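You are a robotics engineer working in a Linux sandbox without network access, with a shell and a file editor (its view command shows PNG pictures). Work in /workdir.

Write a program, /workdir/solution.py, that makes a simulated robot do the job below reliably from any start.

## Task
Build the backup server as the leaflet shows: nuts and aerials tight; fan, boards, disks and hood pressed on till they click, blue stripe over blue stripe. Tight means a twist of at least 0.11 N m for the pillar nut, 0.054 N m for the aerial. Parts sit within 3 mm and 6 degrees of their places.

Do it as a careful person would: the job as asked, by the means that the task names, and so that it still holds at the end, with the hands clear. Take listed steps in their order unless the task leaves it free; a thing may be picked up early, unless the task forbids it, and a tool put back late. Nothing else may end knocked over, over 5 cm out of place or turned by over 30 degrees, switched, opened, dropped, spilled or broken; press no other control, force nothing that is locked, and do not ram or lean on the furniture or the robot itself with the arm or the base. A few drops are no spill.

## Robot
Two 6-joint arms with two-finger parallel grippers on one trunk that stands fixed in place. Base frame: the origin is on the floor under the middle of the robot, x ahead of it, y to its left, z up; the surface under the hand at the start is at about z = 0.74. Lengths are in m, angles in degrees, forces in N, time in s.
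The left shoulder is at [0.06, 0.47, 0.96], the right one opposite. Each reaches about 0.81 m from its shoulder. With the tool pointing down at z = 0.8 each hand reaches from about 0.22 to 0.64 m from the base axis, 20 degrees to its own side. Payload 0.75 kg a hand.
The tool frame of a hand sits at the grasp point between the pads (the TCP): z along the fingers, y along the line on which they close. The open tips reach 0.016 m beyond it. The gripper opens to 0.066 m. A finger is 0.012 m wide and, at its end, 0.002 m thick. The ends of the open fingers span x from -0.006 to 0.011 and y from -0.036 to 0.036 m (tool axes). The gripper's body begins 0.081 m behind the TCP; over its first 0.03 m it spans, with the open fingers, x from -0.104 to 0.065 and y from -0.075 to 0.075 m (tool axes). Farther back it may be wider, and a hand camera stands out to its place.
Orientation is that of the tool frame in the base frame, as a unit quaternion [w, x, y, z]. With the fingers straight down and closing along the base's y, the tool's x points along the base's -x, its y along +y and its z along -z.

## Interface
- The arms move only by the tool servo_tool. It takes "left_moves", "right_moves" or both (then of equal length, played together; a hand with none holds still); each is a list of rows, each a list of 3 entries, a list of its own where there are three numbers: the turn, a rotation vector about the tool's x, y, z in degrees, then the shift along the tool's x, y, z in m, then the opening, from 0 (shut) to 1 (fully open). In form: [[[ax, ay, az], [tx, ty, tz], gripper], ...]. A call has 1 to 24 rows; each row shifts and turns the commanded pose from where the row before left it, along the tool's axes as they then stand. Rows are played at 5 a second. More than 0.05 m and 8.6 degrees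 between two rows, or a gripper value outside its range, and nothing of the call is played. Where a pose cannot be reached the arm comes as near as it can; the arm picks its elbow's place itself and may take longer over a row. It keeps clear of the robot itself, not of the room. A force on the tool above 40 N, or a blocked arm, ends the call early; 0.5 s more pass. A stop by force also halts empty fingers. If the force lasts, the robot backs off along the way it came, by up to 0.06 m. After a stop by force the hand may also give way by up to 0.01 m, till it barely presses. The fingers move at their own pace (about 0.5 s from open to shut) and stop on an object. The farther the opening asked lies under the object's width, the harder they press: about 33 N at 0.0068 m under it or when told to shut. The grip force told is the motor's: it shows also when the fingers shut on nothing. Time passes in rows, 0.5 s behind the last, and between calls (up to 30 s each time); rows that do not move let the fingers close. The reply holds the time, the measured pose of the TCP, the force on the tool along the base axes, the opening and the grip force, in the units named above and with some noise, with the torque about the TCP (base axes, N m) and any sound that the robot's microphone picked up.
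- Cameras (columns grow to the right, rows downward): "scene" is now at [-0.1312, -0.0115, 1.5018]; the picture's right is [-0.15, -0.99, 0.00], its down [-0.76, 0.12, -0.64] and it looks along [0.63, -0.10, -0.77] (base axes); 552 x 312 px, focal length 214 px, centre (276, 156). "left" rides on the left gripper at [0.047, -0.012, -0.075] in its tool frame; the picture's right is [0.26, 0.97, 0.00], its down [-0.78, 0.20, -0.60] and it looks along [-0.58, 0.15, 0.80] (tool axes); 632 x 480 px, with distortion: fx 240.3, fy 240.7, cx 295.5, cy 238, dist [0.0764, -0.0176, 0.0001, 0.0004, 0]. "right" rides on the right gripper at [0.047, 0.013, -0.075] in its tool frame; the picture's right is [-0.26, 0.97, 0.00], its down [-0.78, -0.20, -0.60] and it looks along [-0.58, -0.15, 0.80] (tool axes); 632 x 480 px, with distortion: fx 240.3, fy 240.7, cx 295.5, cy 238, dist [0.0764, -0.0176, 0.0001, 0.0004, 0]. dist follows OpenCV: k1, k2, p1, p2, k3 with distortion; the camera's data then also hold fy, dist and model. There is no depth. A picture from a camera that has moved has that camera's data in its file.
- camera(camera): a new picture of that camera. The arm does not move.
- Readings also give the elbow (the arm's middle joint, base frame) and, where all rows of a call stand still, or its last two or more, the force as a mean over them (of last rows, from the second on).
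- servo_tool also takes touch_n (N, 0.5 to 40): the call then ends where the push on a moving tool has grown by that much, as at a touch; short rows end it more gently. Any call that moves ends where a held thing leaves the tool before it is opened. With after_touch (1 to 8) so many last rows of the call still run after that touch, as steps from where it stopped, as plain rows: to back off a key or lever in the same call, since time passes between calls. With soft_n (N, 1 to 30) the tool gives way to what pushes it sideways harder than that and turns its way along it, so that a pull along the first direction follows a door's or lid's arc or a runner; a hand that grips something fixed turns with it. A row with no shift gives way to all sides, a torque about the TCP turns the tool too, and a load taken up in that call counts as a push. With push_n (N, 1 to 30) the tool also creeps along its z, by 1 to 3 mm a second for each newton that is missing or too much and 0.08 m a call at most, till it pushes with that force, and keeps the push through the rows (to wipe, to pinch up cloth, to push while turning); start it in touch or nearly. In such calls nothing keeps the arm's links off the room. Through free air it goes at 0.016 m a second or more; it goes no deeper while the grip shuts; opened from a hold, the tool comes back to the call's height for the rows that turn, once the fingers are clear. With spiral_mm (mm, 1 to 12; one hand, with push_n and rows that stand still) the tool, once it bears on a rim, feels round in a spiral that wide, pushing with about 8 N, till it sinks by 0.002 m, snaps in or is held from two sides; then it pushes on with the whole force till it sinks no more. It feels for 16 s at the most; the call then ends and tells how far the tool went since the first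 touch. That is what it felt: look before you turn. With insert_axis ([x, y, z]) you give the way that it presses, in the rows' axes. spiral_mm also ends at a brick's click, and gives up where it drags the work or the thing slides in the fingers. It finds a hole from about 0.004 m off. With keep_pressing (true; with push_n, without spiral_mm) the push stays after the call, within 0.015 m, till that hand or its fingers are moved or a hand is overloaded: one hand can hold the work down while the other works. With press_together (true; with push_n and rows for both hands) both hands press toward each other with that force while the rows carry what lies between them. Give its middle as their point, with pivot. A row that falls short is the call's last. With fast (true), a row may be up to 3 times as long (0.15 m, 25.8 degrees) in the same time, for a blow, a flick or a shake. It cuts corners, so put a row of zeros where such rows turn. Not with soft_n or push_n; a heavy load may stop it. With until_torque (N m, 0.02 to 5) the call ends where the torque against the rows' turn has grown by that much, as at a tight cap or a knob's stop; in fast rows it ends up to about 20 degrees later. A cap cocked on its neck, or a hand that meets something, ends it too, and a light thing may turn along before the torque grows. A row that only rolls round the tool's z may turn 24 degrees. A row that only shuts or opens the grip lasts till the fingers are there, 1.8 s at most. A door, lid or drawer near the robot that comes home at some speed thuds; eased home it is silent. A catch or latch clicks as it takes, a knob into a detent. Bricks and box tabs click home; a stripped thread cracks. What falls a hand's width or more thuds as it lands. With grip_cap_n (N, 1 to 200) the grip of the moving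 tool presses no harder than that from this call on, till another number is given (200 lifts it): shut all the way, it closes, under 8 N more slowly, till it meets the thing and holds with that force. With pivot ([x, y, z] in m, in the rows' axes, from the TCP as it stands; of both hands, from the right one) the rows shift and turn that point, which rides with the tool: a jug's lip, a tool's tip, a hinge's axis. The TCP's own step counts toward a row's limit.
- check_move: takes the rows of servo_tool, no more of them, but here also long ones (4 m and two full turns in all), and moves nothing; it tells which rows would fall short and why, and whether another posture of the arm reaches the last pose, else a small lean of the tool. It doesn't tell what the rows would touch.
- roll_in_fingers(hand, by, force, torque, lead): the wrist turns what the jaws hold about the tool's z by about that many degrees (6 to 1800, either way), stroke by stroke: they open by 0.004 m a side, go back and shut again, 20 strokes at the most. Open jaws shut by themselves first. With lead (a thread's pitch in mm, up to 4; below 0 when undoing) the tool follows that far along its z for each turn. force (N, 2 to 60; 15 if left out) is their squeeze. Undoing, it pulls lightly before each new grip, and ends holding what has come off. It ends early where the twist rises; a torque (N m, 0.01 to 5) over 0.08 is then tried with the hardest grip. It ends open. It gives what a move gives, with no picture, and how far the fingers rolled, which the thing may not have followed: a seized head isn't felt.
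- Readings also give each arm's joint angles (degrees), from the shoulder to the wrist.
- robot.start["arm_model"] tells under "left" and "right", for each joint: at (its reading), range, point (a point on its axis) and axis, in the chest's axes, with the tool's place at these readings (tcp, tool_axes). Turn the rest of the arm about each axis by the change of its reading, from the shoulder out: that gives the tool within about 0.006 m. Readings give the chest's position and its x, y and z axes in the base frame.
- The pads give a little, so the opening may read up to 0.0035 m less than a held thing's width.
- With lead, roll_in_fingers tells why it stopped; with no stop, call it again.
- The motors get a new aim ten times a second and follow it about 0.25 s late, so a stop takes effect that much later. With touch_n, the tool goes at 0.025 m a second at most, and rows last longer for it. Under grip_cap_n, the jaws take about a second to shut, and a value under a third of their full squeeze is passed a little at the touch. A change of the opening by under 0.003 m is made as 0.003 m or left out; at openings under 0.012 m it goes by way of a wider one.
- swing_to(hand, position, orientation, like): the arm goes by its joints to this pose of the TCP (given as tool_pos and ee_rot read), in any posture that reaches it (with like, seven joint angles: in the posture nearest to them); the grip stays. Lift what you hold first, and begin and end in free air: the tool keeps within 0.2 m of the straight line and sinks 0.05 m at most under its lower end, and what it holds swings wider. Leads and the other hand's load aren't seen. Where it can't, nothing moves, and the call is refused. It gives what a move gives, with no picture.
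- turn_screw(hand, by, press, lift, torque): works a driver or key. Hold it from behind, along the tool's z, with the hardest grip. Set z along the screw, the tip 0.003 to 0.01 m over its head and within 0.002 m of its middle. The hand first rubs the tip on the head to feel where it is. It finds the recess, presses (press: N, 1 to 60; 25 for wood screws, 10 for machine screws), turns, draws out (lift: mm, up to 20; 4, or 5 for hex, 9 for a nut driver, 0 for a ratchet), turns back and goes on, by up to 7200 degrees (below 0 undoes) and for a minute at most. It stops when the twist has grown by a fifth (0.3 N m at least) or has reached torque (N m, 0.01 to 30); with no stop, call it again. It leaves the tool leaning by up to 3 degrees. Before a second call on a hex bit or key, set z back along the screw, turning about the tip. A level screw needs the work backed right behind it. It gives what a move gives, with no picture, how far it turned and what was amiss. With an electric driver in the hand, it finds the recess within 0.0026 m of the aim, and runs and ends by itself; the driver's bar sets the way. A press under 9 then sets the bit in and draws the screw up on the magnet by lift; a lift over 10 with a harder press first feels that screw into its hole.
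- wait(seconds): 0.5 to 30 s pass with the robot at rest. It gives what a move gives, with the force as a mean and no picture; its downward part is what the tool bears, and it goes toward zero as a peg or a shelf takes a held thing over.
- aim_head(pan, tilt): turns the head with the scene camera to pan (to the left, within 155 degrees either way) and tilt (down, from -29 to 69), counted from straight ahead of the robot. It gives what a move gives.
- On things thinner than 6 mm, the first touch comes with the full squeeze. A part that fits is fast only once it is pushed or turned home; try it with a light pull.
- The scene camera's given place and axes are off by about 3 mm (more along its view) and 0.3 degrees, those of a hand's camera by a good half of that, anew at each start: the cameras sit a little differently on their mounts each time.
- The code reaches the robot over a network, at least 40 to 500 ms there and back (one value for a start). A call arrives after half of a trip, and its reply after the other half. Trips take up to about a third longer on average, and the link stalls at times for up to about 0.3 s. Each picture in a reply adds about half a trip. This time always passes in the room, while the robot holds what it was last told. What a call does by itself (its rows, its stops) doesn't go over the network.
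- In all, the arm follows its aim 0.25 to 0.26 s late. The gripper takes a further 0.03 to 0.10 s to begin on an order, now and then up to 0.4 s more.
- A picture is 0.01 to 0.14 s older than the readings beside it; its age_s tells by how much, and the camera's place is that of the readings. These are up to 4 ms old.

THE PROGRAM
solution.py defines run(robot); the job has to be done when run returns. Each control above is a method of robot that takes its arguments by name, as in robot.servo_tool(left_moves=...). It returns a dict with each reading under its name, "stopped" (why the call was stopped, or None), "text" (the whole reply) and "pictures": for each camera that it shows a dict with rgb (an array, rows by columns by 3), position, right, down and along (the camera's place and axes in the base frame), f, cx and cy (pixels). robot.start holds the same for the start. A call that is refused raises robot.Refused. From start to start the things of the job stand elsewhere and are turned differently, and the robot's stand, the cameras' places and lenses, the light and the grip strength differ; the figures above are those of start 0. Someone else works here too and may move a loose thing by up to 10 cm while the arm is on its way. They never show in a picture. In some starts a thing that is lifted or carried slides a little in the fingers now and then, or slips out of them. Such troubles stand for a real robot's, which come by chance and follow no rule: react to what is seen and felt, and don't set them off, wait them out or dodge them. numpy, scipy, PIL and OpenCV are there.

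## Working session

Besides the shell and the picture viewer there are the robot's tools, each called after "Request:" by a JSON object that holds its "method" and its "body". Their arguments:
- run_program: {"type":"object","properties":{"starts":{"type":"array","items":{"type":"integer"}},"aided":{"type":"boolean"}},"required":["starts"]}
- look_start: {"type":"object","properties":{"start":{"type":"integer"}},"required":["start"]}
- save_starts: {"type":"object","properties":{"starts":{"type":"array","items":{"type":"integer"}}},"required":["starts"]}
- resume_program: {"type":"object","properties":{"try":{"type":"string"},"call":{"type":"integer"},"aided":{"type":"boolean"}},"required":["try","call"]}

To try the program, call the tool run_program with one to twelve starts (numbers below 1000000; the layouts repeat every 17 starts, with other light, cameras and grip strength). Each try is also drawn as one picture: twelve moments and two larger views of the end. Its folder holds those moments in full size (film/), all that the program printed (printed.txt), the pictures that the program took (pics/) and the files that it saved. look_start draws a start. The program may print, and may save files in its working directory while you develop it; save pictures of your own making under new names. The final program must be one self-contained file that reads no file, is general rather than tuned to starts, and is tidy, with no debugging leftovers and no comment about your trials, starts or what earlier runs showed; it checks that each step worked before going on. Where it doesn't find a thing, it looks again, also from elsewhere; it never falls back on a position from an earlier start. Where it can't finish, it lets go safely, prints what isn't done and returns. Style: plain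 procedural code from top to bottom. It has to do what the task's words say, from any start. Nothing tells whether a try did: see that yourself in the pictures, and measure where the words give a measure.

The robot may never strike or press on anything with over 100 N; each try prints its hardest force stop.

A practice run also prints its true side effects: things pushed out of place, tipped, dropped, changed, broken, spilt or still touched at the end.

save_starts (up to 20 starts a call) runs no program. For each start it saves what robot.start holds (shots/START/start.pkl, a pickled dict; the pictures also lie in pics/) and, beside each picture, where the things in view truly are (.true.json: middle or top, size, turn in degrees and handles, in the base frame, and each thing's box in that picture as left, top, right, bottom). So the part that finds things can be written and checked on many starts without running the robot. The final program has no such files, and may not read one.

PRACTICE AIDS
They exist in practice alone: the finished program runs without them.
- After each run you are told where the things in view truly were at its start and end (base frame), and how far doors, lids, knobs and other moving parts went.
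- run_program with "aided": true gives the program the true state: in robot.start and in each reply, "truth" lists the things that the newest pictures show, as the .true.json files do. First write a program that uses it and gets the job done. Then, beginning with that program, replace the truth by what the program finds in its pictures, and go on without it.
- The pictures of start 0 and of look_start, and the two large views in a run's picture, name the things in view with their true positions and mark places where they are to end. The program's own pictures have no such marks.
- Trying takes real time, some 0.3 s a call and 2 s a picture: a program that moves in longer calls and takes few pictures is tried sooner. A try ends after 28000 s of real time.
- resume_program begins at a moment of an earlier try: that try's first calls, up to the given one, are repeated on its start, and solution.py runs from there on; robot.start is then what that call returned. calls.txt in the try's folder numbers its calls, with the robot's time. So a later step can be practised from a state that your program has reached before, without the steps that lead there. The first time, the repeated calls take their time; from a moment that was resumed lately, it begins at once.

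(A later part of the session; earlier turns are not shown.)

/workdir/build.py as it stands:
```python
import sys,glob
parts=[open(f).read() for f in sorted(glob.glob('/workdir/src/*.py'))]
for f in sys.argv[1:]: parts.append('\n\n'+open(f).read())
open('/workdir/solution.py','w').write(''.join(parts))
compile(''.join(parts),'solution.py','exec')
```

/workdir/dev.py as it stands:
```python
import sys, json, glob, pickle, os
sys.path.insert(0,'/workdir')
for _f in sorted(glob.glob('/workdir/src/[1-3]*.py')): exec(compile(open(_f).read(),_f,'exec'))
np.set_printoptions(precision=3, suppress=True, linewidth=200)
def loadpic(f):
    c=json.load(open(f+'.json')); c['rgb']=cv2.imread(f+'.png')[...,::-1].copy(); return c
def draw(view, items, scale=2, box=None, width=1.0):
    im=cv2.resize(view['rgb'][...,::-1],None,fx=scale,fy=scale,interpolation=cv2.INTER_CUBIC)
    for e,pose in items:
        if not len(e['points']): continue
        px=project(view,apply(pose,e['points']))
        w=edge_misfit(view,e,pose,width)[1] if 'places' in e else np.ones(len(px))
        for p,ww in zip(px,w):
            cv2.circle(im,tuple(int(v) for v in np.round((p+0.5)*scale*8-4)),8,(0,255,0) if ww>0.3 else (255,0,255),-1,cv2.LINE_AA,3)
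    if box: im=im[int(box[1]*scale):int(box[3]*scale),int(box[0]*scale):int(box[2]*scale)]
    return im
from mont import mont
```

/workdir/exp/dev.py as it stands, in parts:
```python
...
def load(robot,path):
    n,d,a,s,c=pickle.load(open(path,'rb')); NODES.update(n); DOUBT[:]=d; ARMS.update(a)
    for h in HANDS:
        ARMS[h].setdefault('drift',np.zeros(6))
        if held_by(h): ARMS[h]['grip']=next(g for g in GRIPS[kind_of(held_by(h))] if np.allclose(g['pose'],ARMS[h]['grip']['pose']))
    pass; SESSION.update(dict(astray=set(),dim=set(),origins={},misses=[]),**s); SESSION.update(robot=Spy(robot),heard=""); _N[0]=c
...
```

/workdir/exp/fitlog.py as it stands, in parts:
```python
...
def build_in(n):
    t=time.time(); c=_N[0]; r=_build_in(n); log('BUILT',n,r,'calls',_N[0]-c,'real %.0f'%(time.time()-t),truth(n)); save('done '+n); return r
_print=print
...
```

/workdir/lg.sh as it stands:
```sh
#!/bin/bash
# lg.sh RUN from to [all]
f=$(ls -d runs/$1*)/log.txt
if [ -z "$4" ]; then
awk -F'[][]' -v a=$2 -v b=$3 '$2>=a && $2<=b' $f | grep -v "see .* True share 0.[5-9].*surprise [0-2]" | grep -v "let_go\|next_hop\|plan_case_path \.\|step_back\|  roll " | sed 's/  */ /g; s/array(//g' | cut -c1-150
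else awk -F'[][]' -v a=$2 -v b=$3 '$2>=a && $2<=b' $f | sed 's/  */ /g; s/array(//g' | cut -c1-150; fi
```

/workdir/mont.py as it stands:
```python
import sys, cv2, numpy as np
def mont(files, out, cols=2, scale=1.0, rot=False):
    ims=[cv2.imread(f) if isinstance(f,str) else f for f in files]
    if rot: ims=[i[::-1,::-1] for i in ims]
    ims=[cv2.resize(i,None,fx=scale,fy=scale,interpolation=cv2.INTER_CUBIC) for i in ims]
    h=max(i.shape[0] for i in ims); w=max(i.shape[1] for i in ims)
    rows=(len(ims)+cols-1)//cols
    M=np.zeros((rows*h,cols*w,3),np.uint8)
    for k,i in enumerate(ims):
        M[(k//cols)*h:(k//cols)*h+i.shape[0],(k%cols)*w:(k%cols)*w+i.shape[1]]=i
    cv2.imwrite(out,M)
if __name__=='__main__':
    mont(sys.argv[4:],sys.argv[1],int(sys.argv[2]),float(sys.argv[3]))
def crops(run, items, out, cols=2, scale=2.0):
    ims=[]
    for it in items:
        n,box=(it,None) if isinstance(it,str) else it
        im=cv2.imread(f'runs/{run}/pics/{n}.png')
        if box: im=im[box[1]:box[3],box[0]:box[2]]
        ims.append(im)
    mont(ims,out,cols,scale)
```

```bash
cd /workdir && ./lg.sh 061_start138 300 420 | head -60
```

```text
[300] pick left nut 2 [331 137 744 63 82] lean -44 w 15 at [ 0. 0. 28.]
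[309] PRINT Setback with the nut 2: the fingers do not get round the nut 2
[309] CHECKPOINT setback1 call 309
[310] pick left nut 2 [331 137 745 62 82] lean -52 w 15 at [ 0. 0. 28.]
[317] PRINT Setback with the nut 2: the fingers do not get round the nut 2
[317] CHECKPOINT setback2 call 317
[318] pick left nut 2 [331 138 745 62 82] lean -67 w 15 at [ 0. 0. 28.]
[334] pick done 17s ('F [-6.3 7.2 17.1] T [ 0.04 0.01 -0.04] w 14.3 sq 34', [-1.2, 0. , 0.1, -0. , -0.1, 0. ]))
[336] see nut 2 True share 0.49 n 46 surprise 2.2 [-0.7 0.3 -1.5 0.5 0.7 -0. ]
[336] held nut 2 [ 0.1 -0. 0.4 -0.2 0.5 0.4] true [0.339, 0.149, 0.771] yaw 150.0 tilt 90 est-true [1. 1. 2.]
[336] put left [ 440 366 740 -105 0]
[341] see nut 2 False share 0.31 n 44 surprise 1.4 [ 0.6 0. -0.3 0.1 -0.2 -0. ]
[341] see nut 2 False share 0.38 n 42 surprise 0.5 [ 1.7 0.1 -0.4 0.1 -1.5 -0. ]
[341] held nut 2 [ 0.1 -0. 0.4 -0.2 0.5 0.4] true [0.438, 0.364, 0.782] yaw 67.0 tilt 8 est-true [-0. 4. 0.]
[348] see nut 2 True share 0.48 n 64 surprise 2.8 [-4. -1.4 0.9 0. 0.2 -0. ]
[348] put done 14s F [ 3.1 0.9 -3.6] T [ 0.04 -0.13 0.05] w 24.5 sq 0
[348] pick left nut 2 [ 441 369 740 -105 0] lean 0 w 15 at [ 0. 0. 29.]
[359] pick done 10s ('F [ 3.2 -0.9 0. ] T [-0.01 -0.07 0.01] w 14.7 sq 34', [ 0. , 0. , 0.8, -0. , 0.1, -0. ]))
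[361] held nut 2 [-0.4 -0.1 1.4 -0.1 1. -0. ] true [0.44, 0.363, 0.786] yaw 67.0 tilt 1 est-true [0. 2. 0.]
[361] line_up left [-33 44 26 180 0] 0.011800000000000001 False
[364] see nut 2 True share 0.36 n 37 surprise 1.1 [ 0.1 -0.2 0.3 -0.2 -0.1 0. ]
[364] held nut 2 [-0.4 -0.1 1.2 -0.2 1. -0. ] true [0.384, 0.086, 0.821] yaw 78.0 tilt 1 est-true [2. 0. 1.]
[366] see nut 2 True share 0.44 n 36 surprise 0.5 [ 0.1 0. 0.2 -0. -0.2 -0. ]
[366] held nut 2 [-0.3 -0.1 1. -0.2 1.2 -0. ] true [0.385, 0.087, 0.796] yaw 78.0 tilt 1 est-true [1. 0. 1.]
[368] line_up done 7s [-0.3 -0.1 1. -0.2 1.2 -0. ]
[372] push to 5.3 2N -> [-2.6 -5.4 7.5] [ 0.3 -0.6 0.1] F [-2.2 1.1 6.7] T [ 0.01 0.02 -0.01] w 14.7 sq 33
[373] push to 6.0 2N -> [-4.2 -6.5 5.4] [ 0.2 0.1 -0.2] F [-3.1 4.1 1. ] T [-0.17 -0.14 -0.03] w 14.7 sq 33
[374] push to 3.9 2N -> [-5. -6.2 0.7] [-0.2 -0.1 0.1] F [-4.7 4.8 0.1] T [-0.05 -0.13 0.03] w 14.7 sq 34
[375] push to -0.8 2N -> [-6.4 -8.3 0.8] [ 0.6 -0.2 -0.2] F [ 1.4 -1.1 10.7] T [ 0.13 0.16 -0.06] w 14.7 sq 33
[379] push to 5.3 2N -> [-0.7 -0.5 4.9] [ 0.1 -0.1 0.1] F [-1.9 1.1 6.8] T [-0.08 -0.09 -0.04] w 14.7 sq 34
[380] push to 3.4 2N -> [-0.6 -0.4 5. ] [-0.1 0.1 0.1] F [-6. 6.5 5.4] T [-0.07 -0.06 0.04] w 14.7 sq 33
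[385] push to 5.3 2N -> [-0.6 -2.3 7.4] [ 0.2 -0.4 -0.1] F [ 1.4 -1.5 12.3] T [ 0.13 0.19 -0.01] w 14.7 sq 34
[386] push to 5.9 2N -> [-1.3 -2.7 7.6] [-0. -0.1 -0. ] F [-3.3 4.3 4. ] T [-0.03 -0.01 0.05] w 14.7 sq 33
[392] push to 6.1 2N -> [0.2 0.9 4.7] [-0.4 -0. 0.4] F [-1.4 0.9 7.7] T [-0.08 0.06 -0.05] w 14.7 sq 33
[393] push to 3.2 2N -> [0.2 0.9 4.7] [-0.1 -0.2 0.3] F [ 4.7 -4.4 1.8] T [0.06 0.18 0.04] w 14.7 sq 33
[393] start_thread left [-33 45 27 180 0]
[394] push to 3.5 0N -> [0.2 0.9 4.7] [-0.1 -0.1 0.3] F [-3.7 5.8 5. ] T [-0.06 0.04 0.06] w 14.7 sq 32
[395] start_thread done 4s F [-0.2 1.5 4.6] T [-0.03 0. 0.05] w 14.7 sq 33
[396] take_again left nut 2
[404] take_again done 6s ('F [-2.7 2.8 -3.1] T [-0.1 -0.07 -0.04] w 14.3 sq 33', [ 2.1, 0.2, 39.1]), 'true [0.383, 0.089, 0.787] yaw 149.0 tilt 0 est-
[408] take_again left nut 2
[414] take_again done 5s ('F [-3. 3.1 -3.1] T [-0.16 -0.14 0.01] w 14.3 sq 33', [ 0.6, 0. , 40.3]), 'true [0.381, 0.089, 0.786] yaw -141.0 tilt 0 est-
[418] take_again left nut 2
```

```bash
cd /workdir && grep CHECKP runs/060_start141/log.txt | head -4; cat > exp/r1.py <<'EOF'
def run(robot):
    load(robot,'/workdir/runs/060_start141/ck_done_heat_sink.pkl')
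    try: build_in('nut 1'); build_in('nut 2')
    except RuntimeError as e: _print('ABORT',e)
EOF
python3 build.py exp/dev.py exp/fitlog.py exp/r1.py
```

```text
[31] CHECKPOINT survey call 31
[144] CHECKPOINT done processor call 144
[173] CHECKPOINT done heat sink call 173
[260] CHECKPOINT setback1 call 260
```

Request:
{"method": "resume_program", "body": {"try": "060_start141", "call": 173, "aided": true}}

```text
start 141: the program ran to its end; ended at 931 s after 362 calls; force stops 0; side effects: none; picture: runs/062_start141/film.png
truly, at the start (base frame, m): server case middle [0.603, -0.029, 0.757], turned -95.0 degrees; processor middle [0.416, -0.109, 0.764], turned -96.0 degrees; heat sink middle [0.6, 0.295, 0.753], turned 91.0 degrees; pillar nut middle [0.335, -0.102, 0.747], turned 130.0 degrees; pillar nut middle [0.358, -0.289, 0.753], turned 172.0 degrees; cooling fan middle [0.406, 0.032, 0.746], turned -148.0 degrees; memory module middle [0.417, 0.21, 0.769], turned -90.0 degrees; memory module middle [0.417, 0.166, 0.769], turned -90.0 degrees; wireless card middle [0.354, 0.188, 0.77], turned -90.0 degrees; hard disk middle [0.534, 0.209, 0.789], turned -90.0 degrees; hard disk middle [0.534, 0.165, 0.789], turned -90.0 degrees; server hood middle [0.568, -0.236, 0.792], turned -7.0 degrees; aerial middle [0.402, -0.245, 0.796], turned -96.0 degrees; aerial middle [0.398, -0.29, 0.796], turned -96.0 degrees; slotted holder middle [0.467, 0.188, 0.754], turned -90.0 degrees; peg holder middle [0.407, -0.195, 0.751], turned -96.0 degrees
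truly, at the end (base frame, m): server case middle [0.402, 0.04, 0.757], turned 1.0 degrees; heat sink middle [0.368, 0.04, 0.775], turned 1.0 degrees; pillar nut middle [0.368, 0.083, 0.783], turned 89.0 degrees; cooling fan middle [0.472, 0.294, 0.746], turned -165.0 degrees; memory module middle [0.417, 0.21, 0.769], turned -90.0 degrees; wireless card middle [0.354, 0.188, 0.77], turned -90.0 degrees; hard disk middle [0.534, 0.209, 0.789], turned -90.0 degrees; hard disk middle [0.534, 0.165, 0.789], turned -90.0 degrees; server hood middle [0.568, -0.236, 0.792], turned -7.0 degrees; aerial middle [0.402, -0.245, 0.796], turned -96.0 degrees; aerial middle [0.398, -0.29, 0.796], turned -96.0 degrees; slotted holder middle [0.467, 0.188, 0.754], turned -90.0 degrees; peg holder middle [0.407, -0.195, 0.751], turned -96.0 degrees; webcam middle [0.477, 0.374, 0.749], turned -6.0 degrees; usb hub middle [0.605, 0.38, 0.748], turned 5.0 degrees; brown pizza box inner wall middle [0.535, 0.474, 0.741], turned to -0.0 degrees (shut 90.0, open 0.0)
truly, parts that move: brown pizza box left front ear turns from 90 (shut) to 0 (open) degrees: -0 at the start, -0 to -0 on the way, -0 at the end; brown pizza box left side turns from 90 (shut) to 0 (open) degrees: -0 at the start, -0 to -0 on the way, -0 at the end; brown pizza box inner wall turns from 90 (shut) to 0 (open) degrees: -0 at the start, -0 to -0 on the way, -0 at the end
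```

```bash
cd /workdir && ./lg.sh 062_start141 173 520 | grep -v "see \|held\|take_again" | head -70
```

```text
[173] pick right nut 1 [ 372 -299 758 -38 107] lean -67 w 15 at [ 0. 0. 28.]
[186] pick done 12s ('F [-1.4 -0.6 0.4] T [ 0.03 -0.01 -0.02] w 14.5 sq 33', [ 0.5, 0. , 0.7, -0. , -0. , -0. ]))
[188] put right [ 344 -198 740 -60 0]
[199] put done 12s F [ 1.1 6.3 -3.7] T [0.12 0.04 0. ] w 24.6 sq 0
[199] pick right nut 1 [ 342 -195 740 -60 0] lean 0 w 15 at [ 0. 0. 29.]
[212] pick done 10s ('F [-1.9 -1.1 1.4] T [-0.09 -0.01 -0.01] w 14.5 sq 33', [-1. , 0. , 0.1, 0. , 0. , -0. ]))
[214] line_up right [-33 -44 26 0 0] 0.011800000000000001 False
[223] line_up done 8s [-0.5 0. 1.2 -0.2 0.9 -0. ]
[227] push to 5.3 2N -> [0.3 4.2 7.8] [ 0.5 -0.2 0.2] F [3.6 6.2 9.2] T [-0.18 0.05 0.04] w 14.5 sq 33
[228] push to 6.3 2N -> [1.3 5. 7.8] [ 0.2 -0.3 0.1] F [1.8 2.9 6.3] T [-0.12 0.14 0.04] w 14.5 sq 33
[233] push to 6.3 2N -> [-0.8 -1.5 8.2] [-0.1 0.1 0.1] F [-4.3 -5.5 -1.3] T [ 0.02 -0.03 -0.06] w 14.5 sq 33
[234] push to 6.7 2N -> [ 0.3 -0.8 7.3] [ 0.2 -0.3 0.1] F [ 1. 1.3 -0.9] T [ 0.18 -0.1 -0.01] w 14.5 sq 33
[235] push to 5.8 2N -> [ 0.2 -0.8 5.1] [0. 0. 0.3] F [-1.6 -1.7 3.2] T [-0.09 -0.04 0.03] w 14.5 sq 33
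[236] push to 3.6 2N -> [ 0.5 -0.6 4.9] [ 0.3 -0.2 0.2] F [4. 6. 9.4] T [-0.23 0.12 0.05] w 14.5 sq 33
[236] start_thread right [-33 -45 27 0 0]
[237] push to 3.5 0N -> [ 0.3 -0.6 5.1] [ 0.2 -0.1 0.1] F [-5.6 -8.4 0.9] T [ 0.12 -0.09 -0.04] w 14.5 sq 33
[238] start_thread done 4s F [-0.9 -1.1 5. ] T [0.01 0.05 0.06] w 14.8 sq 32
[325] BUILT nut 1 True calls 152 real 154 true [0.378, -0.006, 0.783] yaw -39.0 tilt 0 est-true [3. 1. 0.]
[325] CHECKPOINT done nut 1 call 325
[325] pick right nut 2 [ 340 -85 745 -102 83] lean -82 w 15 at [ 0. 0. 28.]
[334] pick done 9s ('F [-2.9 -3.6 1.7] T [ 0.01 -0.04 0.01] w 14.5 sq 33', [-0.3, 0. , 0.2, 0. , 0. , -0. ]))
[336] put right [356 -98 744 90 82]
[346] put done 11s F [-0.1 -0.3 -2.8] T [ 0.06 -0.06 -0.04] w 24.6 sq 0
[346] pick left nut 2 [358 -95 747 89 80] lean -67 w 15 at [ 0. 0. 28.]
[363] pick done 15s ('F [ 0.3 -1.4 1.2] T [0.04 0.08 0.02] w 14.5 sq 33', [-0.8, 0. , -0.3, -0. , -0.2, 0. ]))
[365] put left [ 380 294 740 -135 0]
[383] put done 20s F [ 4.2 -0.5 -4.1] T [ 0.05 -0.1 0. ] w 24.6 sq 0
[383] pick left nut 2 [ 384 296 740 -135 0] lean 0 w 15 at [ 0. 0. 29.]
[395] pick done 10s ('F [ 1.2 -0.7 -0.4] T [-0.02 -0.07 0.07] w 14.5 sq 33', [ 1.4, 0. , 0.6, -0. , -0.1, 0. ]))
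[397] set_down nut 2
[397] put left [380 294 740 0 0]
[407] put done 13s F [-1.1 0.6 -3.2] T [-0.02 -0.07 0.04] w 24.6 sq 0
[407] pick left nut 2 [379 294 740 0 0] lean 0 w 15 at [ 0. 0. 29.]
[417] pick done 6s ('F [ 4.1 -2.1 -0.1] T [0.08 0.02 0.01] w 14.5 sq 33', [-0.2, -0. , 1.2, 0. , -0.3, 0. ]))
[419] line_up left [-33 44 26 -75 0] 0.011800000000000001 False
[427] line_up done 12s [-1.7 -0.2 2.9 -0.5 1. -0. ]
[430] push to 5.3 2N -> [ 3.6 -0.4 7.3] [ 0.1 -0.2 -0. ] F [0.9 0.3 8.6] T [0.08 0.14 0.03] w 14.5 sq 33
[431] push to 5.8 2N -> [ 5.5 -2.7 7.5] [ 0.2 -0.4 -0.1] F [-1.2 2.2 4.1] T [-0.02 0.05 -0.03] w 14.5 sq 33
[437] push to 6.0 2N -> [ 0.3 -0.4 7.3] [ 0.1 -0.3 -0. ] F [-1.5 3.3 8.2] T [-0.06 -0.03 -0.01] w 14.5 sq 33
[438] push to 5.8 2N -> [ 0.5 -0.5 7.3] [ 0. -0.1 -0. ] F [-2.7 5.1 6. ] T [-0.02 0.06 0.01] w 14.5 sq 33
[441] push to 6.0 2N -> [1.2 0.5 7.5] [-0.1 0. -0.1] F [-3.2 3.9 7.4] T [-0.08 -0.04 0.02] w 14.5 sq 33
[442] push to 6.0 2N -> [1.4 0.4 7.6] [ 0.2 0.1 -0.3] F [ 0.5 -0.1 10.8] T [0.1 0.13 0.01] w 14.5 sq 33
[449] push to 6.1 2N -> [-0.4 -1. 7.3] [-0. -0.3 0. ] F [-2.3 2.4 6.2] T [-0.09 -0.07 0.02] w 14.5 sq 33
[450] push to 5.8 2N -> [ 1. -2.3 5.6] [-0. -0.1 0.1] F [1.2 0.2 1.9] T [ 0.06 0.06 -0.05] w 14.5 sq 33
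[451] push to 4.1 2N -> [ 0.9 -1.8 4.4] [-0. 0.2 0.1] F [-0.8 0.8 9.6] T [0.12 0.15 0.02] w 14.5 sq 33
[452] push to 2.9 2N -> [ 0.8 -1.9 4.4] [-0. -0. 0.1] F [ 1.9 -1.3 5.3] T [0.15 0.15 0.05] w 14.5 sq 33
[452] start_thread left [-32 42 27 -75 0]
[453] push to 3.5 0N -> [ 0.8 -1.9 4.4] [-0. -0. 0.1] F [-2.8 4.1 5.3] T [-0.07 0. 0.01] w 14.5 sq 33
[454] start_thread done 4s F [ 0. -0.3 3.7] T [ 0.05 -0.03 0.04] w 14.5 sq 33
```

```bash
cd /workdir && python3 build.py exp/dev.py exp/fitlog.py
```

```text
(no output)
```

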